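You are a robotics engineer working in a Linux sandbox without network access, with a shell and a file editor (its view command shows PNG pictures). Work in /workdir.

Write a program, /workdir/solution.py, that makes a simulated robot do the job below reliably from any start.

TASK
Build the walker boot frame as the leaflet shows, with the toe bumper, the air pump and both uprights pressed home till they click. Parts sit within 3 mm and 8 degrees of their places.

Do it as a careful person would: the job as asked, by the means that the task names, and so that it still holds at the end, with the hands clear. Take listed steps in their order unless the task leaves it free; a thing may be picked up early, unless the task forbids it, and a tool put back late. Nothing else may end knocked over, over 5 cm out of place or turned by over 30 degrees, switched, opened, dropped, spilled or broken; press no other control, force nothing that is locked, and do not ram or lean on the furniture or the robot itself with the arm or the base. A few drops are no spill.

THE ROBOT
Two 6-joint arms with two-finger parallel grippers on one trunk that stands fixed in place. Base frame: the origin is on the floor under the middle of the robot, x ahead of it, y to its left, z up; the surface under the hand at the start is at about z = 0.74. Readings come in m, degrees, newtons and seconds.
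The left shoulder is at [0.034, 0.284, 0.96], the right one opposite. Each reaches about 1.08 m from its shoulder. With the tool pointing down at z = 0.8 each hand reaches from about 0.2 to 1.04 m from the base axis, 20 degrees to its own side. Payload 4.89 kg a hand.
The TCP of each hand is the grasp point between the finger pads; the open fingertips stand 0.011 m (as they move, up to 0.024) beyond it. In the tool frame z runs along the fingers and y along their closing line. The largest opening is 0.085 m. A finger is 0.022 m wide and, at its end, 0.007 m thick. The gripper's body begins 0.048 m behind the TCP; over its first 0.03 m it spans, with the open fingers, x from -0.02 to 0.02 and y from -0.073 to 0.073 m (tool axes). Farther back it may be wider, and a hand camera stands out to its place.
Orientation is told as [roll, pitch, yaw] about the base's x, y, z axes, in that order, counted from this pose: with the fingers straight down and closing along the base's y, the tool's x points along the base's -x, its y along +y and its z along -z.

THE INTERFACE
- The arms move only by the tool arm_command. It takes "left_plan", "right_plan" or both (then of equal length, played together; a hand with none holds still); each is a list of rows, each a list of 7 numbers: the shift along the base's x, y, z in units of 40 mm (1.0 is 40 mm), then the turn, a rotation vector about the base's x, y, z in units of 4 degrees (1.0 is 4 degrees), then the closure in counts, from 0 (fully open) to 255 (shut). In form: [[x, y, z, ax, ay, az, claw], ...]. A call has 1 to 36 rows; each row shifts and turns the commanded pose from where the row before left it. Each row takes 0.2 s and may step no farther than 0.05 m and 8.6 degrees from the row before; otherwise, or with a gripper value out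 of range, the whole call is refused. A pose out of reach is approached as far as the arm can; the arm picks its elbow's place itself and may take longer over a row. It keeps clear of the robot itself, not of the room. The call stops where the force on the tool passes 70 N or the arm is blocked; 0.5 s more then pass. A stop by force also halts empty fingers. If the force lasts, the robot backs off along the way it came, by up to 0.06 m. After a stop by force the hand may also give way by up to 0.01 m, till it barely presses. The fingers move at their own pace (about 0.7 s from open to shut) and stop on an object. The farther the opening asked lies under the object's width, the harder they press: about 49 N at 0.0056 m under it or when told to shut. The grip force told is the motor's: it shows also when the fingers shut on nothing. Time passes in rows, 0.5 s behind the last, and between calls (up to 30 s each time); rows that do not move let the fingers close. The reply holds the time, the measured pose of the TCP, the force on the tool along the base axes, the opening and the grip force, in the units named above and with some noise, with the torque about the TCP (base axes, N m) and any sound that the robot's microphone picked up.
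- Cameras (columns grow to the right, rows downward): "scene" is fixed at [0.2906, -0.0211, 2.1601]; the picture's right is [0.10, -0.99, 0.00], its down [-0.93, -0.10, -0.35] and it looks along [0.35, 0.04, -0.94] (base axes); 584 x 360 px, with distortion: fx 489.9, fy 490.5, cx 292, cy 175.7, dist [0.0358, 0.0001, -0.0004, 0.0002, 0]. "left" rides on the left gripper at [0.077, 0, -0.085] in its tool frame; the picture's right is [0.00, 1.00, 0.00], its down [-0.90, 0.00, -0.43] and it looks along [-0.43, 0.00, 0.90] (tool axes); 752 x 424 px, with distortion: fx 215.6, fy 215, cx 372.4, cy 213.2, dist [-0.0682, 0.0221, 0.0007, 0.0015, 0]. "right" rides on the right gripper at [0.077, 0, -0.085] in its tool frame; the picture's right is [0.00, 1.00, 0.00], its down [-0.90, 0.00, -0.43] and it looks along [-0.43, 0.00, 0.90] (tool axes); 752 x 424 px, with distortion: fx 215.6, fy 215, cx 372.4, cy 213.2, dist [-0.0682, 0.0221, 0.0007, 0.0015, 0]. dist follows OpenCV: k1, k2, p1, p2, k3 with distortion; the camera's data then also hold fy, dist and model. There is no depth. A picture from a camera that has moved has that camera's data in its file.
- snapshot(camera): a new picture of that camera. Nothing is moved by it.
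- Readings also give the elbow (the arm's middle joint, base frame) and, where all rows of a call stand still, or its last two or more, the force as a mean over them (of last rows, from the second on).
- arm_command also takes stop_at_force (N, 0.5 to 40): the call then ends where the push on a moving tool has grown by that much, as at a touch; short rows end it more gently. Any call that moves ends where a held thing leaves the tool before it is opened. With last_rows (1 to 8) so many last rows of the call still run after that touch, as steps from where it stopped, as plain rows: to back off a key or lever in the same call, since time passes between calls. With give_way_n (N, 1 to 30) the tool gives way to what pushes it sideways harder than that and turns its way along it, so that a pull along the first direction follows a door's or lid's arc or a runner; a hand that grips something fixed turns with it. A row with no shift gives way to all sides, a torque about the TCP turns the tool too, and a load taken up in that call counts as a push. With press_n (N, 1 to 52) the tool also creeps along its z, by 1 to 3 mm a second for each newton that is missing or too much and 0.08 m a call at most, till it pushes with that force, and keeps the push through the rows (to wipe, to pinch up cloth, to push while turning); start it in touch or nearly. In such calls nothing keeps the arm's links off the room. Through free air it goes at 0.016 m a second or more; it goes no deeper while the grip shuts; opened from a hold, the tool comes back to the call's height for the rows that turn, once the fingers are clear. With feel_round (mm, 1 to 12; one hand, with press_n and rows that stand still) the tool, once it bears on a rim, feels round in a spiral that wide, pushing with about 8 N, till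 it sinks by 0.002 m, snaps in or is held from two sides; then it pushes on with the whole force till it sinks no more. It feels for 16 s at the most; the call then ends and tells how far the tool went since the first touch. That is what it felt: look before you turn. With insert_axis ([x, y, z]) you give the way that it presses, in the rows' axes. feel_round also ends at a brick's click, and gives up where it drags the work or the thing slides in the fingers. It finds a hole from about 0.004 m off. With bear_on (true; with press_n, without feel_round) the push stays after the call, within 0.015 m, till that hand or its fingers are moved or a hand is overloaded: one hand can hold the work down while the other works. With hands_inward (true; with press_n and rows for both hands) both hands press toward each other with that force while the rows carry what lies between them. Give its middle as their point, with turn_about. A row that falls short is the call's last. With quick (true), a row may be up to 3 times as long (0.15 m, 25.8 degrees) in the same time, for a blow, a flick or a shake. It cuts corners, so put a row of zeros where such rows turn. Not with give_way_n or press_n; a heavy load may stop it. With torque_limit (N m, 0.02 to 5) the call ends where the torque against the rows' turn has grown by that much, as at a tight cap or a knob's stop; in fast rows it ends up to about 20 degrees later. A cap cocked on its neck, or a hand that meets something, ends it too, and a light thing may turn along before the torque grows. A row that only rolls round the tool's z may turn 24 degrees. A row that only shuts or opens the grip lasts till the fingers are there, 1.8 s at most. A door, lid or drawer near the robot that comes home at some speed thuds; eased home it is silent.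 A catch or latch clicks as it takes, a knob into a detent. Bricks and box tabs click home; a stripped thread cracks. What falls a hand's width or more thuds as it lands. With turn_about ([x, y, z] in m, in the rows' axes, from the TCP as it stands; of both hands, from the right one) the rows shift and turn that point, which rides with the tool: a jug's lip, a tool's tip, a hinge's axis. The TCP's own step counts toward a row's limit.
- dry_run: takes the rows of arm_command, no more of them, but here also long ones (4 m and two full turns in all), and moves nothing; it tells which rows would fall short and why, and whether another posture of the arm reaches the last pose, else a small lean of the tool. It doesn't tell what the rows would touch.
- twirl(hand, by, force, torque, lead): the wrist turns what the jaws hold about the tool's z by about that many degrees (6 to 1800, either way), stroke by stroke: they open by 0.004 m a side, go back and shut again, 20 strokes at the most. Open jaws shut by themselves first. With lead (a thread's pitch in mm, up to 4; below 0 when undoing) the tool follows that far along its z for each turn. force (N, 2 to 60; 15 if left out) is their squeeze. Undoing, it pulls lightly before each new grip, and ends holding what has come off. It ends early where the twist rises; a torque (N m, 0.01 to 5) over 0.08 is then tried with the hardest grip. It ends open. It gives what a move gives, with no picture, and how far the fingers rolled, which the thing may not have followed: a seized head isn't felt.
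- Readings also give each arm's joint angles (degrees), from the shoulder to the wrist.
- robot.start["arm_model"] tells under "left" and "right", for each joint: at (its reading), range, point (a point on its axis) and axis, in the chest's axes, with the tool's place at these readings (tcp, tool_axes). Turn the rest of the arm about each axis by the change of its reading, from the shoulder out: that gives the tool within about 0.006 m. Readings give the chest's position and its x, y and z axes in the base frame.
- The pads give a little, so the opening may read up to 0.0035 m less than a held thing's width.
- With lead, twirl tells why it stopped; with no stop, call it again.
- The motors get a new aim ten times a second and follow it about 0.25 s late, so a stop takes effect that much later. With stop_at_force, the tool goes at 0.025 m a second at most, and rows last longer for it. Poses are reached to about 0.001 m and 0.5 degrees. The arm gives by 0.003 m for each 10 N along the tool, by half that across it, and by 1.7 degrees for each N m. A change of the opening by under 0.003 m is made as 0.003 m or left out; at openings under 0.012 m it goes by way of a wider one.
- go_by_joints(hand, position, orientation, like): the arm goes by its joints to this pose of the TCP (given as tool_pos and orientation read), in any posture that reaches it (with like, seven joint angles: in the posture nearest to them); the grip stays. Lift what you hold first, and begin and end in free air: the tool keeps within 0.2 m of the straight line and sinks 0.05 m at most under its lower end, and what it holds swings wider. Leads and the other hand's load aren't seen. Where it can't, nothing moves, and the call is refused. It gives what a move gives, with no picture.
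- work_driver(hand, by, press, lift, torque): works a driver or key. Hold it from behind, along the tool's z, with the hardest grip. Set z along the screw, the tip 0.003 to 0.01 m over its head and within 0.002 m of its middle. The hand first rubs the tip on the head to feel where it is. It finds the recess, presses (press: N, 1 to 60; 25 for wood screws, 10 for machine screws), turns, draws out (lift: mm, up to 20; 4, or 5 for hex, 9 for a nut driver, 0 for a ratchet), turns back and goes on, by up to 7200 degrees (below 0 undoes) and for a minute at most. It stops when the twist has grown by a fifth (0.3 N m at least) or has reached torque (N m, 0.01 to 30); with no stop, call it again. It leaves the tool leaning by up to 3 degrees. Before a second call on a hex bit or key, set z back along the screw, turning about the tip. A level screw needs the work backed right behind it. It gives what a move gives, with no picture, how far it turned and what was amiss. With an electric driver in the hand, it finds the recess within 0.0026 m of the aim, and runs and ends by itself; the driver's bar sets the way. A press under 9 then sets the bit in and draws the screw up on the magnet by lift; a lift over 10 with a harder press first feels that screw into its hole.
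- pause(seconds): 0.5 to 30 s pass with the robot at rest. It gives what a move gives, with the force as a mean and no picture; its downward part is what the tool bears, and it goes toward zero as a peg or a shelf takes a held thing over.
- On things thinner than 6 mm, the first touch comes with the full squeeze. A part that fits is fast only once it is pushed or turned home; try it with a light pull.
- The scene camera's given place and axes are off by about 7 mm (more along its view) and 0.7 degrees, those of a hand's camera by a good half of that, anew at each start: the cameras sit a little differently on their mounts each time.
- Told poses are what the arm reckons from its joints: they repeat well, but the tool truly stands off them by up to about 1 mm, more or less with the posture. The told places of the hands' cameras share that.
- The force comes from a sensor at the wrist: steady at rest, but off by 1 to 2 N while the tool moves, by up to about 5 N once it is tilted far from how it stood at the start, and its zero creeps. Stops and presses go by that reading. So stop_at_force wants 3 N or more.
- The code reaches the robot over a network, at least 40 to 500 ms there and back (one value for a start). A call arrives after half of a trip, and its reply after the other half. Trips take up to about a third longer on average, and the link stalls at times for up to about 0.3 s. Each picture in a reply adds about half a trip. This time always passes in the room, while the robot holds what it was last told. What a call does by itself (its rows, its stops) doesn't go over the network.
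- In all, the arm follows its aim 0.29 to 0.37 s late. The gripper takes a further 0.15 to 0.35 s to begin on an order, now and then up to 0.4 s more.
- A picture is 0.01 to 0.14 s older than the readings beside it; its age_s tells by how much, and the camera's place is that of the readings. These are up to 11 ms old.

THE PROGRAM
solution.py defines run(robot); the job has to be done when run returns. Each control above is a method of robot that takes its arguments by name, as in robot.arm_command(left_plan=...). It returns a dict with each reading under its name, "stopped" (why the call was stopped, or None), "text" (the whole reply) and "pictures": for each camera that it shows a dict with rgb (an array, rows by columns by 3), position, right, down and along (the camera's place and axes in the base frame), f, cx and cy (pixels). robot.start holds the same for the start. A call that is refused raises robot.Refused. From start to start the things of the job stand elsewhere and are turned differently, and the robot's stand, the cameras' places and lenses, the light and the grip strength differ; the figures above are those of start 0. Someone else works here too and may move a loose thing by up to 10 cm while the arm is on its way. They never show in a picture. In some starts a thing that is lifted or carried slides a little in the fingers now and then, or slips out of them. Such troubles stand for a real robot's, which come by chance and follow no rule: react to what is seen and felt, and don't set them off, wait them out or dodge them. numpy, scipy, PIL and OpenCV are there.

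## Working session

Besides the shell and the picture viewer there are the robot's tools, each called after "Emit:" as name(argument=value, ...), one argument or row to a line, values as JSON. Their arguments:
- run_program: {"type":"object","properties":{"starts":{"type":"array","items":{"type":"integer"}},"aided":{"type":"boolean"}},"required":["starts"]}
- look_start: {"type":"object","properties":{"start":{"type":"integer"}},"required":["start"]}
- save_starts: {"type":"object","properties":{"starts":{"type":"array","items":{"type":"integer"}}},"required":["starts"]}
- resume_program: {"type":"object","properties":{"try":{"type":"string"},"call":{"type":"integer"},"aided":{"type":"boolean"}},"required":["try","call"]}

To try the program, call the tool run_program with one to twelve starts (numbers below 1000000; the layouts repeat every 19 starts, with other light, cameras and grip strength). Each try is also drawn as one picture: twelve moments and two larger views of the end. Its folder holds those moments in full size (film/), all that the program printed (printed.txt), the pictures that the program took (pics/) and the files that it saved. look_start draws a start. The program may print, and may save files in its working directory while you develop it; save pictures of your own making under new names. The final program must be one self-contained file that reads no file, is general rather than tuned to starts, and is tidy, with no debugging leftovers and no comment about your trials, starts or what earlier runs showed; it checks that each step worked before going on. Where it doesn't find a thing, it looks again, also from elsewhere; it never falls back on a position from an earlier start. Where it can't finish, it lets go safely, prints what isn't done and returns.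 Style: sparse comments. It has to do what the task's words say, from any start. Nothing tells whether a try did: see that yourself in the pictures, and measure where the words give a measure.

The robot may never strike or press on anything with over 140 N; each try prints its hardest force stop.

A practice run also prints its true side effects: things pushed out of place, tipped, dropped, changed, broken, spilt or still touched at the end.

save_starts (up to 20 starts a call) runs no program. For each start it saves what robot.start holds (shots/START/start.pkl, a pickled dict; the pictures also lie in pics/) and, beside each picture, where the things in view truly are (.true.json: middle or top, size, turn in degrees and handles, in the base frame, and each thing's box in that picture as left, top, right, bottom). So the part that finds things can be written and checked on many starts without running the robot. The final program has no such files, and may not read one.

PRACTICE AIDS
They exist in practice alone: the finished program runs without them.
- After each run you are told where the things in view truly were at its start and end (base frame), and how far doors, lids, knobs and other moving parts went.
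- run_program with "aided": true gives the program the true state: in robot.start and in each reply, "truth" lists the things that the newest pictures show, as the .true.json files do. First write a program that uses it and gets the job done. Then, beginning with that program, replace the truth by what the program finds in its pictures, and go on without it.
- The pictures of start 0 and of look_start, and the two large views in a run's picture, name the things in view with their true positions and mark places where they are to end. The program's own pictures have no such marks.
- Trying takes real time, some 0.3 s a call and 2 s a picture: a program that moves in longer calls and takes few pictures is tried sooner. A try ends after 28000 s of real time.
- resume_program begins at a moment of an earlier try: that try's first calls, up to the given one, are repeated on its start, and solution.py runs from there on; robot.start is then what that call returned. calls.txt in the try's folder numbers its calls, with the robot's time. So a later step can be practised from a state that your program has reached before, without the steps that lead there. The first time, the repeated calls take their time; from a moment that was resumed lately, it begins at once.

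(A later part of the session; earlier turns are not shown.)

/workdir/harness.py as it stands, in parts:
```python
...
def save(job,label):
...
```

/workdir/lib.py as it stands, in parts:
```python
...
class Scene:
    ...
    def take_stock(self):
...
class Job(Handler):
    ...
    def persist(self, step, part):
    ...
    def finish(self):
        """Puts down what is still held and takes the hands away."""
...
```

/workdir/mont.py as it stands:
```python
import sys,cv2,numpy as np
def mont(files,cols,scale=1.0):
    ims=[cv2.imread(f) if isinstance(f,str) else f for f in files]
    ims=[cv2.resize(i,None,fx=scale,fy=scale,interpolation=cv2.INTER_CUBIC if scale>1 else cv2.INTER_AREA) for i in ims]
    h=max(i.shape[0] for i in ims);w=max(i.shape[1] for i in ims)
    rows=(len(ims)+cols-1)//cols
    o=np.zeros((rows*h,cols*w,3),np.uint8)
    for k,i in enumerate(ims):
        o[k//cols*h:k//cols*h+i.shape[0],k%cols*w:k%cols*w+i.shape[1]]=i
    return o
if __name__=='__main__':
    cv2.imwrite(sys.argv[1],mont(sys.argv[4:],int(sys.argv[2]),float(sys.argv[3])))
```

```bash
cd /workdir; cat src/h_job.py; cat harness.py dev.sh build.sh p2.py off.py
```

```text
# ---------------------------------------------------------------- the work

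AT_SEAT = (1.5, 1.5, 0.4, 0.1, 0.1, 0.4)


class Job(Handler):

    def workable(self, pose, margin):
        """Whether every step could be done with the shell at this pose."""
        actual, todo = self.shell.pose, [part for part in self.steps if not part.placed]
        self.shell.pose = pose
        try:
            for part in todo:
                options = self.fitting_holds(part)
                if not options or part in self.uprights and not self.way_to_take(part, part.home, options, margin):
                    return False
                arm, hold = options[0]
                if part.steady_at and self.steadying_pose(arm, part, pose @ part.seat @ hold.tool) is None:
                    return False
                part.placed = True
            return True
        finally:
            self.shell.pose = actual
            for part in todo:
                part.placed = False

    def shell_place(self):
        """A pose for the shell in which the arms reach all its seats, and to which the way is free."""
        shell, others = self.shell, self.boxes(self.shell, *self.fitted())
        start = shell.settled()
        offsets = itertools.product(range(-20, 21, 10), range(-60, 61, 15), (0, 4, -4))
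        poses = [shift(895 + x, 80 + y, TABLE) @ turn(Z, -78 + yaw)
                 for x, y, yaw in sorted(offsets, key=lambda by: norm(np.multiply(by, (1, 0.5, 3))))]
        for (margin, brush), pose in itertools.product(((8, 0), (4, 0), (3, 30)), poses):
            rooms = [gap(stepped(start, share * stride(start, pose)) @ shell.shape.boxes, others)
                     for share in np.linspace(0, 1, 7)]
            if rooms[-1] > margin and min(rooms) + brush > min(margin, rooms[0] - 1) and self.workable(pose, margin):
                return pose
        raise Trouble("there is no place for the shell")

    def draw_shell(self, shell):
        """Draws the shell by its near socket to where the arms can work on it."""
        arm, goal = self.left, self.shell_place()
        if max(np.divide(apart(shell.pose, goal), (5, 2))) < 1:
            return
        if self.uprights[1].placed:
            raise Trouble("the shell cannot be taken hold of")
        hold = Hold(hand_pose((SOCKET_X, -SOCKET_Y, 73), 180), 18.9, spare=10)
        self.pick(arm, shell, hold, shell.pose)
        arm.step(3 * Z)
        arm.move(shift(z=3) @ goal @ inv(shell.grip), pace=12)
        arm.step(-3 * Z)
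        self.release(arm, hold.open)
        arm.step(55 * Z)
        self.refit(shell, [self.look(arm)], LOOSELY)
        if not self.workable(shell.pose, 2.5):
            raise Trouble("the shell has not come to its place")

    def steadying_pose(self, arm, part, tool):
        """Where the other hand can hold the shell down while this one works at the given pose."""
        helper, (*point, end) = self.other(arm), part.steady_at
        busy = np.concatenate([arm.body(arm.solve(shift(z=z) @ tool), 55) for z in (0, part.entry + 30)])
        for lean, side in itertools.product((0, 10, 20, 30, 40), (0, 30) if end else (0, -30, -60, -90)):
            pose = self.shell.pose @ Hold(tips_over(*point, end + side, lean), 0).tool
            joints = helper.solve(pose)
            if joints is not None and helper.solve(shift(z=25) @ pose) is not None:
                body = helper.body(joints, 0)
                if gap(body, busy) > 15 and gap(shift(z=4) @ body, self.boxes(part)) > 1:
                    return pose
        return None

    def steady(self, arm, part):
        """The other hand comes to rest on the shell, so that this does not rock while the part is pressed in."""
        tool = self.shell.pose @ part.seated_tool
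        reached = all(arm.solve(shift(z=z) @ tool) is not None for z in (0, part.entry + 30))
        pose = self.steadying_pose(arm, part, tool) if reached else None
        if pose is None:
            raise Trouble("no hand can hold the shell down")
        self.touch(self.other(arm), pose)
        self.other(arm).bear(12)

    def touch(self, arm, pose, opening=0, rise=25):
        arm.claw = counts(opening)
        self.travel(arm, shift(z=rise) @ pose)
        arm.tare()
        arm.move(shift(z=-6) @ pose, stop_at_force=4)

    def post(self, part):
        return self.uprights[int(part.seat[1, 3] < 0)]

    def fit_post(self, part, view, spread):
        """How the upright under the part stands off its reckoned pose, as a fit."""
        post = self.post(part)
        stand = self.where(post)
        blockers = np.concatenate([self.boxes(post), *self.carried()])
        return adjust(Fit(post.shape, stand, spread, blockers, stand @ shift(x=200)), [view])

    def hover(self, part, height):
        return shift(z=part.entry + height) @ self.shell.pose @ part.seated_tool

    def choose_slant(self, arm, part):
        """Foam that droops in the fingers is left as slanted as the arm's reach needs it."""
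        for angle in (0, -2, -4, -6, -8) if part in self.foams else ():
            part.slant = shift(15) @ turn(Y, angle) @ shift(-15)
            if arm.solve(self.hover(part, 36)) is not None:
                return

    def aim(self, arm, part):
        """Hovers over the seat and measures it and the held part in the same pictures. Returns the seat's pose."""
        views = []
        for height in (32, 13 if part in self.sleeves else 7):
            arm.move(self.hover(part, height), stop_at_force=8)
            views.append(self.look(arm))
            if not self.check_grip(arm, views[-1]) or max(np.divide(apart(inv(part.grip), part.hold.tool), 15)) > 1:
                raise Trouble(f"the {part.name} sits badly in the fingers")
            self.refit(self.shell, views, AT_SEAT, self.shell.pose @ part.seat, 0.28)
        seat = self.shell.pose @ part.seat
        if part in self.sleeves:
            self.aim_from_aside(arm, part)
            fit = self.fit_post(part, views[-1], (0.1, 0.1, 0.7, 0.03, 0.2, 0.03))
            seat = fit.pose @ inv(fit.first) @ seat
        return seat

    def aim_from_aside(self, arm, part):
        """The holding hand sees an upright edge on; the other one sees how the part stands along its width."""
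        top, facing = carry(self.where(self.post(part)), 215 * X), heading(-self.shell.pose[:3, 1])
        stances = [(facing + side, lean) for side in (20, 35, 5) for lean in (35, 25, 45)]
        view = self.look_at(self.other(arm), top, [240], stances)
        if view is None:
            return
        view.fingers = np.concatenate([view.tool @ finger_boxes(self.other(arm).opening),
                                       arm.tool @ finger_boxes(arm.opening)])
        post = self.fit_post(part, view, (2, 2, 1, 0.03, 0.03, 0.4))
        seen = post.pose @ inv(post.first) @ arm.tool
        fit = follow(Fit(part.shape, seen @ part.grip, (2, 0.05, 2, 0.03, 0.1, 0.03), self.boxes(), seen), view)
        if min(post.support, fit.support) > 0.5:
            part.grip = inv(seen) @ fit.pose

    def slide_in(self, arm, part, seat):
        """Lowers the held part to its seat. Returns the height over the seat at which it stops."""
        shell = seat @ inv(part.seat)

        def tool(offset, z):
            return shell @ shift(*offset, z) @ part.seated_tool

        def place():
            return (arm.tool[:3, 3] - tool((0, 0), 0)[:3, 3]) @ shell[:3, :3]

        def go(offset, z):
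            arm.move(tool(offset, z), stop_at_force=8 if part.clicks else 3.5)
            if not self.holding(arm):
                raise Trouble(f"the {part.name} is not in the fingers")

        def feel_past(level, play, doubt):
            """Where the part catches on an edge, tries the likeliest offset that is not yet ruled out."""
            offsets = grid([[-3, -3], [3.05, 3.05]], 0.1, 0)[..., :2]
            chance = np.exp(-0.5 * ((offsets / doubt) ** 2).sum(2))
            for _ in range(10):
                odds = cv2.GaussianBlur(chance, (0, 0), 3)
                offset = offsets[np.unravel_index(odds.argmax(), odds.shape)]
                go(offset, level + 3)
                go(offset, level - 9)
                if place()[2] < level - 3.5:
                    return offset
                chance[(abs(offsets - place()[:2]) < play).all(2)] *= 0.1
            raise Trouble(f"the {part.name} does not go on")

        arm.tare()
        offset = feel_past(part.entry, part.play, 0.8)
        if part.shoulder:
            offset = feel_past(part.shoulder, (0.45, 9), (0.7, 0.01))
        go(offset, -3)
        return place()[2]

    def press_home(self, arm, due, helper=None):
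        """Presses harder and harder until the clicks are as many as are due. Says whether they came."""
        for _ in range(16):
            if self.clicks >= due or arm.force[2] > 54:
                break
            if helper:
                helper.bear(np.clip(arm.force[2] + 10, 28, 50))
            arm.lean_on(arm.force[2] + 10)
        arm.bear(0)
        return self.clicks >= due

    def secure(self, first, due):
        """Presses the uprights home again after one has come out of its catch."""
        for post in sorted(set(self.uprights) & set(self.fitted()), key=lambda post: post is not first):
            top = carry(self.where(post), (215 + 4 * self.sleeves[self.uprights.index(post) - 2].placed) * X)
            poses = [Hold(tips_over(*top, heading(-self.shell.pose[:3, 1]), lean), 0).tool for lean in (0, 10, 20, 30)]
            for arm, pose in itertools.product(self.arms, poses):
                if self.clicks < due and all(arm.solve(shift(z=z) @ pose) is not None for z in (0, 25)):
                    self.park(self.other(arm))
                    self.touch(arm, pose)
                    self.press_home(arm, due)
                    arm.step(25 * Z)
                    break
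        if self.clicks < due:
            print("An upright was pressed again, but no click was heard.")
        self.clicks = due

    def pat_down(self, arm, part):
        """Presses foam down on both sides of the pegs."""
        pose = self.where(part) @ Hold(tips_over(15, 0, part.shape.size[2], 180, 7), 18).tool
        self.touch(arm, pose, 18, part.entry + 10)
        arm.bear(7)
        arm.step(45 * Z)

    def seated(self, part, views, within=3.2):
        seat, blockers = self.shell.pose @ part.seat, self.boxes(part)
        fit = adjust(Fit(part.shape, seat, (0.7, 0.7, 3, 0.7, 1.5, 1), blockers), views)
        coloured = part in self.uprights or max(view.tinge(part.shape, fit.pose, blockers) for view in views) > 0
        return coloured and fit.support > 0.45 and norm(fit.change[:3]) < within and norm(fit.change[3:6]) < 5

    def fit_part(self, part):
        arm = self.fetch(part)
        helper = self.other(arm) if part.steady_at else None
        self.choose_slant(arm, part)
        self.travel(arm, self.hover(part, 32))
        if helper:
            self.steady(arm, part)
        seat, due = self.aim(arm, part), self.clicks_due(part)
        try:
            height = self.slide_in(arm, part, seat)
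            if height > (5 if part in self.sleeves else 14) or part.clicks and not self.press_home(arm, due, helper):
                raise Trouble(f"the {part.name} does not go home")
        except Trouble:
            arm.step((self.hover(part, 5)[2, 3] - arm.tool[2, 3]) * Z, 20)
            raise
        self.release(arm, part.hold.width + 4 if part in self.foams else part.hold.open)
        part.placed = True
        arm.step(-45 * arm.tool[:3, 2])
        if helper:
            helper.step(50 * Z)
        if part in self.foams and not self.seated(part, [self.look(arm)], 2):
            self.pat_down(arm, part)
        elif part in self.foams or part.clicks:
            return
        if not self.seated(part, [self.look(arm)]):
            part.placed = False
            raise Trouble(f"the {part.name} is not in its seat")

    def clicks_due(self, *parts):
        return sum(part.clicks for part in {*self.fitted(), *parts})

    def check_shell(self):
        shell = self.shell
        try:
            self.refit(shell, [view for _, view, _ in itertools.islice(self.overviews(shell.middle), 1)], LOOSELY)
        except Trouble:
            self.locate(shell, shell.middle)

    def recover(self, again):
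        """Lifts the hands clear and finds out how things stand. After a second failure a held part is taken anew."""
        part, before = self.focus, self.shell.pose
        for arm in self.arms:
            if not self.parked(arm):
                arm.step(30 * Z)
        holder = next((arm for arm in self.arms if arm.held), None)
        kept = holder and self.holding(holder, self.look(holder))
        if kept and not again:
            return
        if kept:
            self.lay_aside(holder)
        elif holder:
            self.release(holder, part.hold.open)
        if not kept and part is not self.shell and not part.placed:
            if part.pose is not None:
                part.last_seen, part.pose = part.middle, None
            self.check_shell()
            self.retrieve(part)
        else:
            self.check_shell()
        if part is not self.shell and max(np.divide(apart(before, self.shell.pose), (10, 4))) > 1 \
                and not self.workable(self.shell.pose, 2.5):
            self.draw_shell(self.shell)

    def retrieve(self, part):
        """Finds a part that was lost from sight. It may have fallen into its seat."""
        seat = self.shell.pose @ part.seat
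        middle = carry(seat, part.shape.middle)
        if norm((part.last_seen - middle)[:2]) < 40 and part is next(step for step in self.steps if not step.placed):
            views = self.look_around(self.nearest_arm(middle), middle)
            if views and self.seated(part, views):
                part.pose = part.rest = seat
                part.placed = not part.clicks or self.clicks >= self.clicks_due(part)
                return
        self.search(part, part.last_seen)

    def persist(self, step, part):
        self.focus = part
        for attempt in range(7):
            try:
                if attempt:
                    self.recover(attempt > 1)
                if not part.placed:
                    step(part)
                if self.clicks < self.clicks_due():
                    self.secure(self.post(part), self.clicks_due())
                return
            except Trouble as trouble:
                print(f"Trouble: {trouble}.")
        raise Trouble(f"the {part.name} could not be put in its place")

    def build(self):
        self.take_stock()
        self.persist(self.draw_shell, self.shell)
        for part in self.steps:
            self.persist(self.fit_part, part)
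            self.shell.shape.colour += " " + part.shape.colour

    def finish(self):
        """Puts down what is still held and takes the hands away."""
        for arm in sorted(self.arms, key=lambda arm: not arm.held):
            try:
                if arm.held:
                    self.lay_aside(arm)
                self.park(arm)
            except Trouble:
                if arm.held:
                    arm.step((TABLE + 20 - arm.tool[2, 3]) * Z, stop_at_force=4)
                    self.release(arm, arm.held.hold.open)
                arm.step(80 * Z)


def run(robot):
    job = Job(robot)
    try:
        job.build()
    except Trouble as trouble:
        print(f"Stopped: {trouble}.")
    job.finish()
    missing = [part.name for part in job.steps if not part.placed]
    print(f"Not fitted: {', '.join(missing)}." if missing else "The walker boot frame is built.")
"""Dev harness: logs calls and fits, checkpoints the job for resume_program."""
import os, sys, pickle, time, glob, traceback
import numpy as np
import lib
from lib import *
np.set_printoptions(precision=2, suppress=True, linewidth=200)
LOG=None; REC=[]; CALLS=[0]; JOB=[None]; PIC=[0]
def log(*a):
    print(*a,file=LOG,flush=True)
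def f(v,n=1): return '['+' '.join(f'{x:.{n}f}' for x in np.ravel(v))+']'
def pp(P): return f(P[:3,3])+f(Rotation.from_matrix(P[:3,:3]).as_euler('xyz',degrees=True))
def short(t):
    if not t: return ''
    return 'TOUCH' if 'changed by as much' in t else 'LEFT-TOOL' if 'left the tool' in t else t
def oth(r,h):
    F=r[('right' if h=='left' else 'left')+'_force']
    return 'other'+f(F,0) if norm(F)>7 else ''
class Spy:
    def __init__(s,r): s.r=r; s.start=r.start; s.Refused=r.Refused; s.truth={}
    def note(s,T,cam,pic):
        j=JOB[0]; held=[a for a in j.arms if a.held]
        for t in T:
            c=np.array(t['centre'])*1000; L=s.truth.setdefault(t['name'],[])
            n=2 if any(k in t['name'] for k in('guide','upright')) else 1
            k=min(range(len(L)),key=lambda i:norm(L[i][0]-c)) if L else None
            if k is None or (len(L)<n and norm(L[k][0]-c)>3): L.append((c,t['yaw'],t['tilt'])); continue
            h=[a for a in held if norm(carry(a.tool@a.held.grip,a.held.shape.middle)-c)<45 and a.held.name.split()[-2 if a.held.name.split()[-1] in('wedge','guide') else -1] in t['name']]
            if h:
                a=h[0]; log(f'   truth held {t["name"]} in tool {f(carry(inv(a.tool),c))} mine {f(carry(a.held.grip,a.held.shape.middle))} yaw{t["yaw"]} tilt{t["tilt"]}')
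            elif norm(L[k][0]-c)>2.5: log(f'   truth MOVED {t["name"]} {f(L[k][0],0)}{L[k][1]:.0f}/{L[k][2]:.0f} -> {f(c,0)}{t["yaw"]:.0f}/{t["tilt"]:.0f}')
            else: continue
            L[k]=(c,t['yaw'],t['tilt'])
    def __getattr__(s,name):
        fn=getattr(s.r,name)
        def call(**k):
            CALLS[0]+=1
            r=fn(**k)
            if name=='snapshot':
                PIC[0]+=1
                for p in r['pictures'].values(): p['n']=CALLS[0]
                log(f'#{CALLS[0]} snap {k["camera"]}')
                if r.get('truth'): s.note(r['truth'],k['camera'],r['pictures'][k['camera']])
                return r
            o={a:b for a,b in k.items() if 'plan' not in a}
            for h in('left','right'):
                if h+'_plan' in k or name=='pause':
                    R=np.array(k.get(h+'_plan',[[0]*7]))
                    extra={a:b for a,b in r.items() if a not in s.start and 'mean' not in a and a!='truth' and 'allow' not in a and 'stopped in' not in a and 'so far' not in a}
                    log(f'#{CALLS[0]} t{r["t"]:.1f} {h[0].upper()} n{len(R)} {f(R[:,:3].sum(0)*40)}{f(R[:,3:6].sum(0)*4,0)} c{int(R[-1,6])} {o or ""} -> {f(np.array(r[h+"_tool_pos"])*1000)} F{f(r[h+"_force"])} T{f(r[h+"_torque"],2)} w{r[h+"_grip_width"]*1000:.1f} g{r[h+"_grasp_force"]:.1f} {short(r["stopped"])} {extra or ""} {oth(r,h)}')
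            return r
        return call
_adjust=lib.adjust
def name_of(shape):
    j=JOB[0]
    for p in (j.parts if j else []):
        if p.shape is shape: return p.name
    return 'insole%.2f'%(shape.size[1]/92) if shape.colour=='navy' else '?'
def spy_adjust(fits,views,*a,**k):
    r=_adjust(fits,views,*a,**k)
    caller=sys._getframe(1).f_code.co_name
    if caller not in('find','<listcomp>','<genexpr>','follow'): record(caller.replace('check_',''),[fits],views)
    return r
def record(caller,fits,views):
    if 1:
        for t in fits:
            log(f'   fit[{caller}] {name_of(t.shape)} v{[v.picture.get("n") for v in views]} sup{t.support:.2f} n{t.seen} tinge{views[-1].tinge(t.shape,t.drawn(t.change),t.blockers):.2f} d{f(t.change,2)} {pp(t.pose)}')
            for v in views:
                REC.append(dict(n=v.picture.get('n'),name=name_of(t.shape),pose=t.drawn(t.change),rigid=t.pose,squash=t.squash,first=t.first,spread=t.spread,pivot=t.pivot,blockers=t.blockers,errors=v.lens.errors.copy(),tints=list(v.lens.tints[-9:]),fingers=v.fingers,caller=caller,meta={a:b for a,b in v.picture.items() if a!='rgb'}))
lib.adjust=spy_adjust
_follow=lib.follow
def spy_follow(fit,view):
    r=_follow(fit,view); record(sys._getframe(1).f_code.co_name.replace('check_',''),[fit],[view])
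    if r is not fit: record('SLID',[r],[view]); log('   slid by',f(stride(inv(view.tool)@fit.first@inv(fit.first)@fit.pivot,inv(view.tool)@r.pose@inv(fit.first)@fit.pivot)))
    return r
lib.follow=spy_follow
lib.print=lambda *a: (log('!!',*a),print(*a))
_find=lib.Scene.find
def spy_find(self,part,views,*a,**k):
    ok=_find(self,part,views,*a,**k)
    log(f'   find {part.name} v{[v.picture.get("n") for v in views]} {pp(part.pose) if ok else None}')
    return ok
lib.Scene.find=spy_find
def spy(name,show=lambda r:r):
    fn=getattr(lib.Job,name,None)
    if fn is None: return
    def w(self,*a,**k):
        t=time.process_time(); tag=' '.join(x.name if hasattr(x,'name') else pp(x.tool) if isinstance(x,Hold) else '' for x in a)
        log('>>',name,tag); r=fn(self,*a,**k)
        if show: log('<<',name,show(r))
        return r
    setattr(lib.Job,name,w)
for n in('pick','relay','steady','aim','aim_from_aside','fit_part','put_down','recover','secure','locate','search','retrieve','lay_aside','pat_down','check_shell'): spy(n,None)
spy('shell_place',pp); spy('slide_in'); spy('press_home'); spy('seated'); spy('work_out',lambda t:f'{pp(t.pose)} sup{t.support:.2f} n{t.seen}')
def key(r): return '%.2f_%.4f_%.4f'%(r['t'],r['left_tool_pos'][0],r['right_tool_pos'][1])
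def save(job,label):
    if label: job.left.send(np.zeros((1,6)))
    S=dict(reply={a:b for a,b in job.reply.items() if a!='pictures'},start=job.first,calls=CALLS[0],parts=[{a:b for a,b in vars(p).items() if a in('pose','grip','placed','rest','hold','slant','home','last_seen')} for p in job.parts],
      arms=[dict(errors=a.lens.errors,tints=a.lens.tints,bias=a.bias,claw=a.claw,held=job.parts.index(a.held) if a.held else None) for a in job.arms],
      rest={a:b for a,b in vars(job).items() if isinstance(b,(bool,float,int,np.ndarray))})
    if not label: return pickle.dump(S,open('crash.pkl','wb'))
    os.makedirs('/workdir/ckpt',exist_ok=True)
    pickle.dump(S,open('/workdir/ckpt/'+key(job.reply)+'.pkl','wb'))
    log(f'== checkpoint {label} call {CALLS[0]}')
def begin(robot,cls):
    global LOG
    LOG=open('log.txt','w'); spy=Spy(robot); CALLS[0]=0; REC.clear()
    if robot.start['t']>0:
        k=np.array(key(robot.start).split('_'),float)
        fn=max((n for n in glob.glob('/workdir/ckpt/*.pkl') if (abs(np.array(n[14:-4].split('_'),float)-k)<[.35,.002,.002]).all()),key=os.path.getmtime)
        S=pickle.load(open(fn,'rb')); spy.start=S['start']; job=cls(spy); job.reply=robot.start; CALLS[0]=S['calls']
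        for p,d in zip(job.parts,S['parts']): vars(p).update(d)
        for a,d in zip(job.arms,S['arms']):
            a.lens.errors,a.lens.tints,a.bias,a.claw=d['errors'],d['tints'],d['bias'],d['claw']; a.held=job.parts[d['held']] if d['held'] is not None else None
        vars(job).update(S['rest'])
        for p in job.parts:
            if p.home is None and p.pose is not None: p.home=p.settled()
            if p.placed: job.shell.shape.colour+=' '+p.shape.colour
    else: job=cls(spy)
    job.first={a:b for a,b in spy.start.items()}; JOB[0]=job
    return job
def session(robot,cls,fn):
    job=begin(robot,cls); t=time.process_time()
    try: fn(job)
    except Exception: log(traceback.format_exc()); print(traceback.format_exc()[-120:]); save(job,'')
    pickle.dump(REC,open('fits.pkl','wb')); log('cpu',time.process_time()-t)
#!/bin/bash
# usage: dev.sh  (body of def go(j) on stdin)
cd /workdir; cat src/[a-z]_*.py > lib.py; python -m py_compile lib.py
{ echo "import sys; sys.path.insert(0,'/workdir')"; echo "from harness import *"; cat; echo; echo "def run(robot): session(robot,getattr(lib,'Job',Scene),go)"; } > solution.py; python -m py_compile solution.py
#!/bin/bash
# usage: build.sh [tail.py]
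cd /workdir; cat src/[a-z]_*.py > lib.py; cat lib.py $@ > solution.py; python -m py_compile solution.py
"""offline plan of the whole build for saved layouts"""
import off,time,sys
from lib import *
def fake(j):
    log=[]
    def pick(arm,part,hold,pose):
        T=pose@hold.tool; log.append(f"{arm.name[0]}{'xyz'[abs(hold.tool[:3,1]).argmax()]}{np.degrees(np.arccos(-T[2,2])):.0f}r{hold.rank}"); part.pose=pose; j.cur=part
    def put(arm,place): j.cur.pose=j.cur.rest=place; m=j.cur.middle; log.append(f'>({m[0]:.0f},{m[1]:.0f},{m[2]:.0f})')
    j.pick,j.put_down=pick,put; return log
if __name__=='__main__':
  for n in map(int,sys.argv[1:]):
    t=time.time(); j=off.layout(n); log=fake(j)
    try:
        j.shell.pose=j.shell_place(); log.append(str(j.shell.pose[:2,3].round())+'%.0f'%heading(j.shell.pose[:3,0]))
        for p in j.steps: log.append('|'); j.fetch(p); p.placed=True
    except Trouble as e: log.append('!!'+str(e))
    print(n,''.join(log),'%.0fs'%(time.time()-t))
"""Offline Job from a checkpoint."""
import pickle,glob,os,numpy as np,lib
from lib import *
np.set_printoptions(precision=1,suppress=True,linewidth=200)
def load(fn=None,t=None):
    fs=sorted(glob.glob('/workdir/ckpt/*.pkl'),key=os.path.getmtime)
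    if t is not None: fs=[f for f in fs if abs(float(f[14:].split('_')[0])-t)<1]
    S=pickle.load(open(fn or fs[-1],'rb'))
    class R: start=S['start']
    j=Job(R); j.reply=S.get('reply',j.reply)
    for p,d in zip(j.parts,S['parts']): vars(p).update(d)
    for a,d in zip(j.arms,S['arms']):
        a.lens.errors,a.lens.tints,a.bias,a.claw=d['errors'],d['tints'],d['bias'],d['claw']; a.held=j.parts[d['held']] if d['held'] is not None else None
    vars(j).update(S['rest'])
    for p in j.parts:
        if p.home is None and p.pose is not None: p.home=p.settled()
    return j
import json
def layout(n):
    """Job with true poses of saved start n."""
    class R: start=pickle.load(open(f'/workdir/shots/{n}/start.pkl','rb'))
    j=Job(R); j.surveyed=True; T={}
    for f in glob.glob(f'/workdir/shots/{n}/pics/*.true.json'):
        d=json.load(open(f)); d=d if isinstance(d,list) else d.get('things') or list(d.values())[0]
        for t in d: T[t['name'],tuple(np.round(t['centre'],3))]=t
    for t in T.values():
        k=[k for k in('shell','insole','green','yellow','red','tip','upright','wide','narrow','bumper','pump','board','leaflet') if k in t['name']]
        if not k: continue
        k=k[0]; c=np.array(t['centre'])*1000
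        p=[p for p in j.parts if k in p.name and p.pose is None]
        if not p: continue
        p=p[0]; s=p.shape
        if k=='upright': p.pose=shift(*c)@turn(Z,t['yaw']+90)@shift(-107.5)
        elif k=='leaflet': p.pose=shift(c[0],c[1],740)@turn(Z,t['yaw'])@shift(0,-84)
        else: p.pose=shift(c[0],c[1],758 if k=='insole' else 740)@turn(Z,t['yaw'])@shift(-s.middle[0]*(k in('insole','green','yellow','red')))
        p.home=p.pose
    if j.board.pose[:3,0]@(j.insole.middle-j.board.middle)<0: j.board.pose=j.board.pose@turn(Z,180)
    return j
```

```bash
cd /workdir; (time python p2.py 0 1 2 3 4 5 6 7 8 9) > /tmp/p2a.txt 2>&1 & (time python p2.py 10 11 12 13 14 15 16 17 18) > /tmp/p2b.txt 2>&1; wait; cut -c1-330 /tmp/p2a.txt /tmp/p2b.txt
```

```text
0 [895.  80.]-78|ly0r0|ly0r0|ly0r0|ly0r0|ly25r0|rx10r0|ly45r0|ly45r0|ly34r0|ly34r0|ly40r0|ry15r0>(730,52,762)ly40r0|ry15r0>(730,52,760)ly40r0|ry15r0>(730,52,760)ly40r0 3s
1 [895.  80.]-78|ly0r0|ly0r0|ly0r0|ly0r0|ly15r0|rx10r0|ly45r0|ly45r0|ly40r0|ry15r0>(710,28,762)ly40r0|ry15r0>(710,28,762)ly40r0|ry15r0>(710,28,762)ly40r0|ry15r0>(710,28,760)ly40r0|ry15r0>(710,28,760)ly40r0 3s
2 [895.  80.]-78|ly0r0|ly0r0|ly30r0>(721,10,752)ly0r0|ly0r0|ly15r0|rx10r0|ly45r0|ly45r0|ly40r0|ly40r0|ry15r0>(721,35,762)ly40r0|ry15r0>(721,35,762)ly40r0|rx15r0>(721,35,760)ly40r0|ry15r0>(721,35,760)ly40r0 4s
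3 [905.  80.]-78|ly7r0|ly0r0|ly0r0|ly0r0|ly35r0|rx10r0|ly45r0|ly45r0|ly40r0|ry15r0>(728,29,762)ly40r0|ry15r0>(728,29,762)ly40r0|ly40r0|ry15r0>(728,29,760)ly40r0|ry15r0>(728,29,760)ly40r0 4s
4 [895.  80.]-78|ly0r0|ly0r0|ly0r0|ly0r0|ly15r0|rx10r0|ly45r0|ly45r0|ry15r0>(739,73,762)ly40r0|ly40r0|ry15r0>(739,73,762)ly40r0|ly46r0|ry15r0>(739,73,760)ly40r0|ry15r0>(739,73,760)ly40r0 3s
5 [895.  80.]-78|ly0r0|ly0r0|ly0r0|ly0r0|ly15r0|rx10r0|ly45r0|ly45r0|ly40r0|ly40r0|ry15r0>(710,30,762)ly40r0|ry15r0>(710,30,762)ly40r0|rx15r0>(710,30,760)ly40r0|ry15r0>(710,30,760)ly40r0 3s
6 [895.  80.]-78|ly0r0|ly0r0|ly0r0|ly0r0|ly15r0|rx10r0|ly45r0|ly45r0|ry15r0>(721,32,762)ly40r0|ly40r0|rx15r0>(721,32,762)ly40r0|ry15r0>(721,32,762)ly40r0|ry15r0>(721,32,760)ly40r0|ry15r0>(721,32,760)ly40r0 4s
7 [895.  80.]-78|ly0r0|ly0r0|ly0r0|ly0r0|ly15r0|rx10r0|ly45r0|ly45r0|ly34r0|ly40r0|ry15r0>(719,29,762)ly40r0|ry15r0>(719,29,762)ly40r0|ry15r0>(719,29,760)ly40r0|ry15r0>(719,29,760)ly40r0 3s
8 [895.  80.]-78|ly0r0|ly0r0|ly0r0|ly0r0|ly15r0|rx10r0|ly45r0|ly45r0|ry15r0>(710,53,762)ly40r0|ly40r0|ry15r0>(710,53,762)ly40r0|ry15r0>(710,53,762)ly40r0|ry15r0>(710,53,760)ly40r0|ry15r0>(710,53,760)ly40r0 4s
9 [895.  80.]-78|ly0r0|ly0r0|ly0r0|ly0r0|ly15r0|rx10r0|ly45r0|ly45r0|ly40r0|ry15r0>(714,41,762)ly40r0|ly46r0|ry15r0>(714,41,762)ly40r0|rx15r0>(714,41,760)ly40r0|ry15r0>(714,41,760)ly40r0 3s

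real	0m35.049s
user	0m34.326s
sys	0m0.256s
/workdir/p2.py:7: RuntimeWarning: invalid value encountered in arccos
  T=pose@hold.tool; log.append(f"{arm.name[0]}{'xyz'[abs(hold.tool[:3,1]).argmax()]}{np.degrees(np.arccos(-T[2,2])):.0f}r{hold.rank}"); part.pose=pose; j.cur=part
10 [895.  80.]-78|ly0r0|ly0r0|ly7r0|ly0r0|ly15r0|rx10r0|ly45r0|ly45r0|ly40r0|ly40r0|ly40r0|rx15r0>(710,37,762)ly40r0|ry15r0>(710,37,760)ly40r0|ry15r0>(710,37,760)ly40r0 3s
11 [895.  80.]-78|ly0r0|ly0r0|ly0r0|ly0r0|ly15r0|rx10r0|ly45r0|ly45r0|ly40r0|ry15r0>(729,73,762)ly40r0|ry15r0>(729,73,762)ly40r0|ry15r0>(729,73,762)ly40r0|ry15r0>(729,73,760)ly40r0|ry15r0>(729,73,760)ly40r0 4s
12 [895.  80.]-78|ly0r0|ly0r0|ly0r0|ly0r0|ly15r0|rx10r0|ly45r0|ly45r0|ly40r0|ly34r0|ry15r0>(720,46,762)ly40r0|ry15r0>(720,46,762)ly40r0|ry30r0>(720,46,760)ly40r0|ry15r0>(720,46,760)ly40r0 3s
13 [895.  80.]-78|ly0r0|ly0r0|ly30r0>(709,28,752)ly0r0|ly0r0|ly25r0|rx10r0|ly45r0|ly45r0|ly40r0|ly40r0|ry15r0>(709,53,762)ly40r0|ry15r0>(709,53,762)ly40r0|ry15r0>(709,53,760)ly40r0|ry15r0>(709,53,760)ly40r0 4s
14 [895.  80.]-78|ly0r0|ly0r0|ly0r0|ly0r0|ly15r0|rx10r0|ly45r0|ly45r0|ly40r0|ly40r0|ly40r0|ry15r0>(710,71,762)ly40r0|ry15r0>(710,71,760)ly40r0|ry15r0>(710,71,760)ly40r0 3s
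15 [895.  80.]-78|ly0r0|ly0r0|ly0r0|ly0r0|ly15r0|rx10r0|ly45r0|ly45r0|ly40r0|ly40r0|ry15r0>(720,40,762)ly40r0|ry15r0>(720,40,762)ly40r0|rx15r0>(720,40,760)ly40r0|ry15r0>(720,40,760)ly40r0 4s
16 [905.  80.]-78|ly7r0|ly0r0|ly0r0|ly0r0|ly15r0|rx10r0|ly45r0|ly45r0|ly40r0|ly34r0|ly40r0|ry15r0>(738,29,762)ly40r0|ry15r0>(738,29,760)ly40r0|ry15r0>(738,29,760)ly40r0 4s
17 [895.  80.]-78|ly0r0|ly0r0|lynanr0|ly0r0|ly15r0|rx10r0|ly45r0|ly45r0|rx15r0>(719,58,762)ly40r0|ly40r0|ry15r0>(719,58,762)ly40r0|ry15r0>(719,58,762)ly40r0|rx15r0>(719,58,760)ly40r0|ry15r0>(719,58,760)ly40r0 3s
18 [895.  80.]-78|ly0r0|ly0r0|ly0r0|ly0r0|ly25r0|rx10r0|ly45r0|ly45r0|ly40r0|ly40r0|ry15r0>(702,68,762)ly40r0|ry15r0>(702,68,762)ly40r0|ry15r0>(702,68,760)ly40r0|ry15r0>(702,68,760)ly40r0 3s

real	0m31.102s
user	0m30.577s
sys	0m0.197s
```

```bash
cd /workdir; cat > full.txt <<'E'
def go(j):
    lib.print=lambda *a: log('!!',*a)
    try:
        j.take_stock(); save(j,'stock')
        j.persist(j.draw_shell,j.shell); save(j,'shell')
        for p in j.steps:
            j.persist(j.fit_part,p); j.shell.shape.colour+=' '+p.shape.colour; save(j,p.name)
    except Trouble as e: log('!! STOPPED',e); print('STOPPED',e); save(j,'')
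    log('END'); j.finish(); print('missing',[p.name for p in j.steps if not p.placed])
E
./dev.sh < full.txt; cat lg.sh; cat fv.py | head -40
```

```text
#!/bin/bash
# compact log of the last (or given) run: lg.sh [dir|-] [grep pattern]
cd /workdir; d=$1; [ -z "$d" -o "$d" = - ] && d=$(ls -d runs/* | tail -1)
grep -E "${2:-.}" $d/log.txt | grep -v ' snap ' | sed -E "s/\{'stop_at_force': ([0-9.]+)\}/sf\1/; s/stopped in row ([0-9]+) \((left|right) hand\): the force on the tool changed.*/TOUCH r\1/; s/-0\.0+([] ])/0\1/g; s/([[ ])0\.0+([] ])/\10\2/g; s/\[-?0 -?0 -?0\]//g; s/, 'insert_axis': \[0, 0, -1\]//; s/ T\[[^]]*\]//; s/ +/ /g" | cut -c1-${W:-210}
"""fv.py [run|-] size cols n[:name][:raw|full] ...  -> v/a.png with fit overlays"""
import sys,pickle,glob,re,cv2,numpy as np
from lib import *
from mont import mont
import lib
class R: start=pickle.load(open('/workdir/shots/0/start.pkl','rb'))
J=getattr(lib,'Job',Scene)(R); SH={p.name:p.shape for p in J.parts}
def rundir(a): return sorted(glob.glob('/workdir/runs/*'))[-1] if a=='-' else glob.glob('/workdir/runs/'+a+('*' if '_' not in a else ''))[0]
def load(d):
    snaps=[int(l.split()[0][1:]) for l in open(d+'/log.txt') if re.match(r'#\d+ snap',l)]
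    files=[f for f in sorted(glob.glob(d+'/pics/*.png'),key=lambda f:int(f.split('/')[-1].split('_')[0])) if not f.split('/')[-1].startswith('000')]
    files=files[len(files)-len(snaps):]
    return dict(zip(snaps,files)),pickle.load(open(d+'/fits.pkl','rb'))
def view(files,r):
    L=Lens(); L.errors=r['errors']; L.tints=list(r['tints'])
    v=View(dict(r['meta'],rgb=cv2.imread(files[r['n']])[:,:,::-1]),L,finger_boxes(85)); v.fingers=r['fingers']; return v
def draw(v,recs,size,raw=False,full=False,pad=14):
    U=np.vstack([v.project(carry(r['pose'],SH[r['name']].points)) for r in recs])
    lo=np.clip(U.min(0)-pad,0,[740,412]).astype(int);hi=np.clip(U.max(0)+pad,lo+10,[752,424]).astype(int)
    if full: lo,hi=np.array([150,0]),np.array([600,424])
    k=size/max(hi-lo)
    im=cv2.resize(np.ascontiguousarray(v.picture['rgb'][lo[1]:hi[1],lo[0]:hi[0],::-1]),None,fx=k,fy=k,interpolation=cv2.INTER_CUBIC)
    for r in [] if raw else recs:
        pts,px,n,w=trace(v,SH[r['name']],r['pose'],r['blockers'],1.5)
        for u,q,ww in zip(v.project(pts),px,w):
            cv2.circle(im,tuple(np.round((u-lo+.5)*k-.5).astype(int).tolist()),1,(0,0,255) if ww<.4 or norm(u-q)>.8 else (0,255,0),-1)
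    return im
if __name__=='__main__':
    d=rundir(sys.argv[1]); files,REC=load(d); ims=[]
    for a in sys.argv[4:]:
        t=a.split(':'); n=int(t[0]); names=[x for x in t[1:] if x not in('raw','full')]
        recs={r['name']:r for r in REC if r['n']==n and (not names or any(x in r['name'] for x in names))}
        if recs: im=draw(view(files,list(recs.values())[0]),list(recs.values()),int(sys.argv[2]),'raw' in t,'full' in t)
        else: im=cv2.imread(files[n]); im=cv2.resize(im,None,fx=int(sys.argv[2])/752,fy=int(sys.argv[2])/752,interpolation=cv2.INTER_AREA)
        cv2.putText(im,str(n),(2,12),0,.45,(0,255,255),1); ims.append(im)
    cv2.imwrite('/workdir/v/a.png',mont(ims,int(sys.argv[3])))
```

Emit:
run_program(
  starts=[1009,1030,1039],
  aided=true,
)

```text
start 1009: the program ran to its end; ended at 834 s after 527 calls; force stops 0; side effects: none; picture: runs/032_start1009/film.png
truly, at the start (base frame, m): boot shell middle [0.888, 0.07, 0.787], turned -85.0 degrees; foam insole middle [0.719, -0.108, 0.762], turned -91.0 degrees; green heel wedge middle [0.804, 0.437, 0.744], turned -89.0 degrees; yellow heel wedge middle [1.026, 0.404, 0.744], turned -54.0 degrees; red heel wedge middle [0.681, 0.468, 0.744], turned -101.0 degrees; wide strap guide middle [0.712, -0.363, 0.754], turned -82.0 degrees; narrow strap guide middle [0.828, -0.346, 0.754], turned -85.0 degrees; upright tip middle [0.985, -0.232, 0.752], turned -55.0 degrees; wide strap guide middle [0.773, -0.295, 0.754], turned -95.0 degrees; narrow strap guide middle [0.898, -0.355, 0.754], turned -96.0 degrees; upright tip middle [0.988, -0.314, 0.752], turned -103.0 degrees; toe bumper middle [0.887, -0.138, 0.758], turned -84.0 degrees; air pump middle [0.958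, 0.3, 0.757], turned -100.0 degrees; boot upright middle [0.685, 0.173, 0.761], turned -1.0 degrees; boot upright middle [0.761, 0.172, 0.761], turned -1.0 degrees; boot parts board middle [0.721, 0.025, 0.749], turned -91.0 degrees
truly, at the end (base frame, m): boot shell middle [0.896, 0.08, 0.787], turned -78.0 degrees; foam insole middle [0.897, 0.073, 0.776], turned -78.0 degrees; green heel wedge middle [0.886, 0.123, 0.784], turned -78.0 degrees; yellow heel wedge middle [0.884, 0.136, 0.793], turned -79.0 degrees; red heel wedge middle [0.881, 0.149, 0.802], turned -79.0 degrees; wide strap guide middle [0.946, 0.138, 0.884], turned -78.0 degrees; narrow strap guide middle [0.946, 0.138, 0.949], turned 102.0 degrees; upright tip middle [0.826, 0.113, 0.996], turned 102.0 degrees; wide strap guide middle [0.827, 0.113, 0.884], turned -78.0 degrees; narrow strap guide middle [0.826, 0.113, 0.949], turned 102.0 degrees; upright tip middle [0.945, 0.137, 0.996], turned 102.0 degrees; toe bumper middle [0.926, -0.064, 0.79], turned -78.0 degrees; air pump middle [0.865, 0.223, 0.817], turned -179.0 degrees; boot upright middle [0.946, 0.138, 0.892], turned -78.0 degrees; boot upright middle [0.826, 0.113, 0.893], turned -78.0 degrees
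missing []

start 1030: the program ran to its end; ended at 982 s after 508 calls; force stops 0; side effects: none; picture: runs/032_start1030/film.png
truly, at the start (base frame, m): boot shell middle [0.915, 0.062, 0.787], turned -97.0 degrees; foam insole middle [0.739, -0.07, 0.762], turned -90.0 degrees; green heel wedge middle [0.806, 0.461, 0.744], turned -101.0 degrees; yellow heel wedge middle [0.94, 0.441, 0.744], turned -114.0 degrees; red heel wedge middle [0.68, 0.4, 0.744], turned -90.0 degrees; wide strap guide middle [0.694, -0.335, 0.754], turned -126.0 degrees; narrow strap guide middle [0.756, -0.332, 0.754], turned -101.0 degrees; upright tip middle [0.872, -0.214, 0.752], turned -82.0 degrees; wide strap guide middle [0.654, -0.235, 0.754], turned -88.0 degrees; narrow strap guide middle [0.846, -0.309, 0.754], turned -60.0 degrees; upright tip middle [0.927, -0.283, 0.752], turned -124.0 degrees; toe bumper middle [0.956, -0.179, 0.758], turned -84.0 degrees; air pump middle [0.926, 0.305, 0.757], turned -77.0 degrees; boot upright middle [0.7, 0.211, 0.761], turned 0.0 degrees; boot upright middle [0.776, 0.211, 0.761], turned 0.0 degrees; boot parts board middle [0.739, 0.063, 0.749], turned -90.0 degrees
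truly, at the end (base frame, m): boot shell middle [0.895, 0.081, 0.787], turned -78.0 degrees; foam insole middle [0.896, 0.075, 0.776], turned -78.0 degrees; green heel wedge middle [0.885, 0.125, 0.784], turned -78.0 degrees; yellow heel wedge middle [0.883, 0.138, 0.793], turned -78.0 degrees; red heel wedge middle [0.88, 0.151, 0.802], turned -78.0 degrees; wide strap guide middle [0.944, 0.14, 0.884], turned 102.0 degrees; narrow strap guide middle [0.825, 0.114, 0.949], turned 103.0 degrees; upright tip middle [0.825, 0.113, 0.996], turned 102.0 degrees; wide strap guide middle [0.825, 0.114, 0.884], turned -78.0 degrees; narrow strap guide middle [0.945, 0.139, 0.949], turned -78.0 degrees; upright tip middle [0.945, 0.14, 0.996], turned 102.0 degrees; toe bumper middle [0.926, -0.063, 0.79], turned -78.0 degrees; air pump middle [0.864, 0.225, 0.817], turned -155.0 degrees; boot upright middle [0.826, 0.114, 0.893], turned -77.0 degrees; boot upright middle [0.945, 0.14, 0.893], turned -78.0 degrees
missing []

start 1039: the program ran to its end; ended at 515 s after 228 calls; force stops 0; side effects: none; picture: runs/032_start1039/film.png
truly, at the start (base frame, m): boot shell middle [0.871, 0.034, 0.787], turned -92.0 degrees; foam insole middle [0.706, -0.09, 0.762], turned -91.0 degrees; green heel wedge middle [0.799, 0.454, 0.744], turned -104.0 degrees; yellow heel wedge middle [1.021, 0.315, 0.744], turned -66.0 degrees; red heel wedge middle [0.686, 0.412, 0.744], turned -112.0 degrees; wide strap guide middle [0.706, -0.293, 0.754], turned -94.0 degrees; narrow strap guide middle [0.831, -0.299, 0.754], turned -88.0 degrees; upright tip middle [0.94, -0.265, 0.752], turned -90.0 degrees; wide strap guide middle [0.749, -0.329, 0.754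], turned -85.0 degrees; narrow strap guide middle [0.891, -0.262, 0.754], turned -112.0 degrees; upright tip middle [0.934, -0.343, 0.752], turned -108.0 degrees; toe bumper middle [0.869, -0.177, 0.758], turned -94.0 degrees; air pump middle [1.015, 0.161, 0.757], turned -93.0 degrees; boot upright middle [0.674, 0.191, 0.761], turned -1.0 degrees; boot upright middle [0.75, 0.19, 0.761], turned -1.0 degrees; boot parts board middle [0.709, 0.043, 0.749], turned -91.0 degrees
truly, at the end (base frame, m): boot shell middle [0.895, 0.08, 0.787], turned -78.0 degrees; foam insole middle [0.897, 0.073, 0.776], turned -78.0 degrees; green heel wedge middle [0.887, 0.123, 0.784], turned -78.0 degrees; yellow heel wedge middle [0.883, 0.136, 0.793], turned -78.0 degrees; red heel wedge middle [0.881, 0.148, 0.802], turned -78.0 degrees; wide strap guide middle [0.706, -0.293, 0.754], turned -94.0 degrees; narrow strap guide middle [0.831, -0.299, 0.754], turned -88.0 degrees; upright tip middle [0.94, -0.265, 0.752], turned -90.0 degrees; wide strap guide middle [0.749, -0.329, 0.754], turned -85.0 degrees; narrow strap guide middle [0.891, -0.262, 0.754], turned -112.0 degrees; upright tip middle [0.934, -0.343, 0.752], turned -108.0 degrees; toe bumper middle [0.869, -0.177, 0.758], turned -94.0 degrees; air pump middle [1.015, 0.161, 0.757], turned -93.0 degrees; boot upright middle [0.674, 0.191, 0.761], turned -1.0 degrees; boot upright middle [0.75, 0.19, 0.761], turned -1.0 degrees
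STOPPED the pump could not be put in its place
missing ['pump', 'bumper', 'far upright', 'near upright', 'far wide guide', 'near wide guide', 'far narrow guide', 'near narrow guide', 'far tip', 'near tip']
```

```bash
cd /workdir; for s in 1009 1030 1039; do echo == $s; W=170 ./lg.sh runs/032_start$s '!!|checkpoint|>> (recover|secure|pat_down|relay|search)|<< seated|SLID|slid by|cpu'; done
```

```text
== 1009
== checkpoint stock call 44
== checkpoint shell call 57
!! Trouble: the insole does not go home.
>> recover 
<< seated True
== checkpoint insole call 88
<< seated True
== checkpoint green wedge call 108
>> relay yellow wedge 
<< seated True
== checkpoint yellow wedge call 142
<< seated True
== checkpoint red wedge call 162
 fit[SLID] pump v[170] sup0.89 n40 tinge0.95 d[-1.05 0.01 0.28 0 1.10 0 -0.01] [955.2 300.5 763.5][0.2 8.5 0.1]
 slid by [-1.5 0 1.2 0 8.8 0]
== checkpoint pump call 212
== checkpoint bumper call 251
== checkpoint far upright call 278
== checkpoint near upright call 305
<< seated True
== checkpoint far wide guide call 329
!! Trouble: the near wide guide is not where it was.
>> recover 
>> search near wide guide 
<< seated True
== checkpoint near wide guide call 371
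>> relay far narrow guide 
<< seated True
== checkpoint far narrow guide call 409
>> relay near narrow guide 
<< seated True
== checkpoint near narrow guide call 447
>> relay far tip 
<< seated True
== checkpoint far tip call 485
>> relay near tip 
 fit[SLID] far tip v[509] sup0.70 n29 tinge-0.60 d[0.48 0 -1.34 -0.01 0.09 0 0] [720.6 33.8 774.1][0 -5.5 -89.4]
 slid by [0.2 0.1 -1.2 0 -5.5 -0.1]
<< seated True
== checkpoint near tip call 525
cpu 87.91532977600001
== 1030
== checkpoint stock call 44
== checkpoint shell call 57
<< seated True
== checkpoint insole call 77
!! Trouble: the green wedge is not where it was.
>> recover 
>> search green wedge 
<< seated True
== checkpoint green wedge call 113
<< seated True
== checkpoint yellow wedge call 133
<< seated True
== checkpoint red wedge call 153
== checkpoint pump call 189
== checkpoint bumper call 220
== checkpoint far upright call 247
== checkpoint near upright call 275
>> relay far wide guide 
<< seated True
== checkpoint far wide guide call 315
<< seated True
== checkpoint near wide guide call 358
<< seated True
== checkpoint far narrow guide call 381
>> relay near narrow guide 
<< seated True
== checkpoint near narrow guide call 419
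>> relay far tip 
<< seated True
== checkpoint far tip call 457
>> relay near tip 
<< seated True
>> secure near upright 
== checkpoint near tip call 507
cpu 86.938760084
== 1039
== checkpoint stock call 44
== checkpoint shell call 57
<< seated True
== checkpoint insole call 77
<< seated True
== checkpoint green wedge call 97
>> relay yellow wedge 
<< seated True
== checkpoint yellow wedge call 131
<< seated True
== checkpoint red wedge call 151
!! Trouble: the pump is not where it was.
>> recover 
>> search pump 
>> relay pump 
!! Trouble: there is no way to take the pump.
>> recover 
>> search pump 
>> relay pump 
!! Trouble: there is no way to take the pump.
>> recover 
>> search pump 
>> relay pump 
!! Trouble: the pump is not where it was.
>> recover 
>> search pump 
>> relay pump 
!! Trouble: there is no way to take the pump.
>> recover 
>> search pump 
>> relay pump 
!! Trouble: the pump is not where it was.
>> recover 
>> search pump 
>> relay pump 
!! Trouble: there is no way to take the pump.
!! STOPPED the pump could not be put in its place
cpu 140.008504869
```

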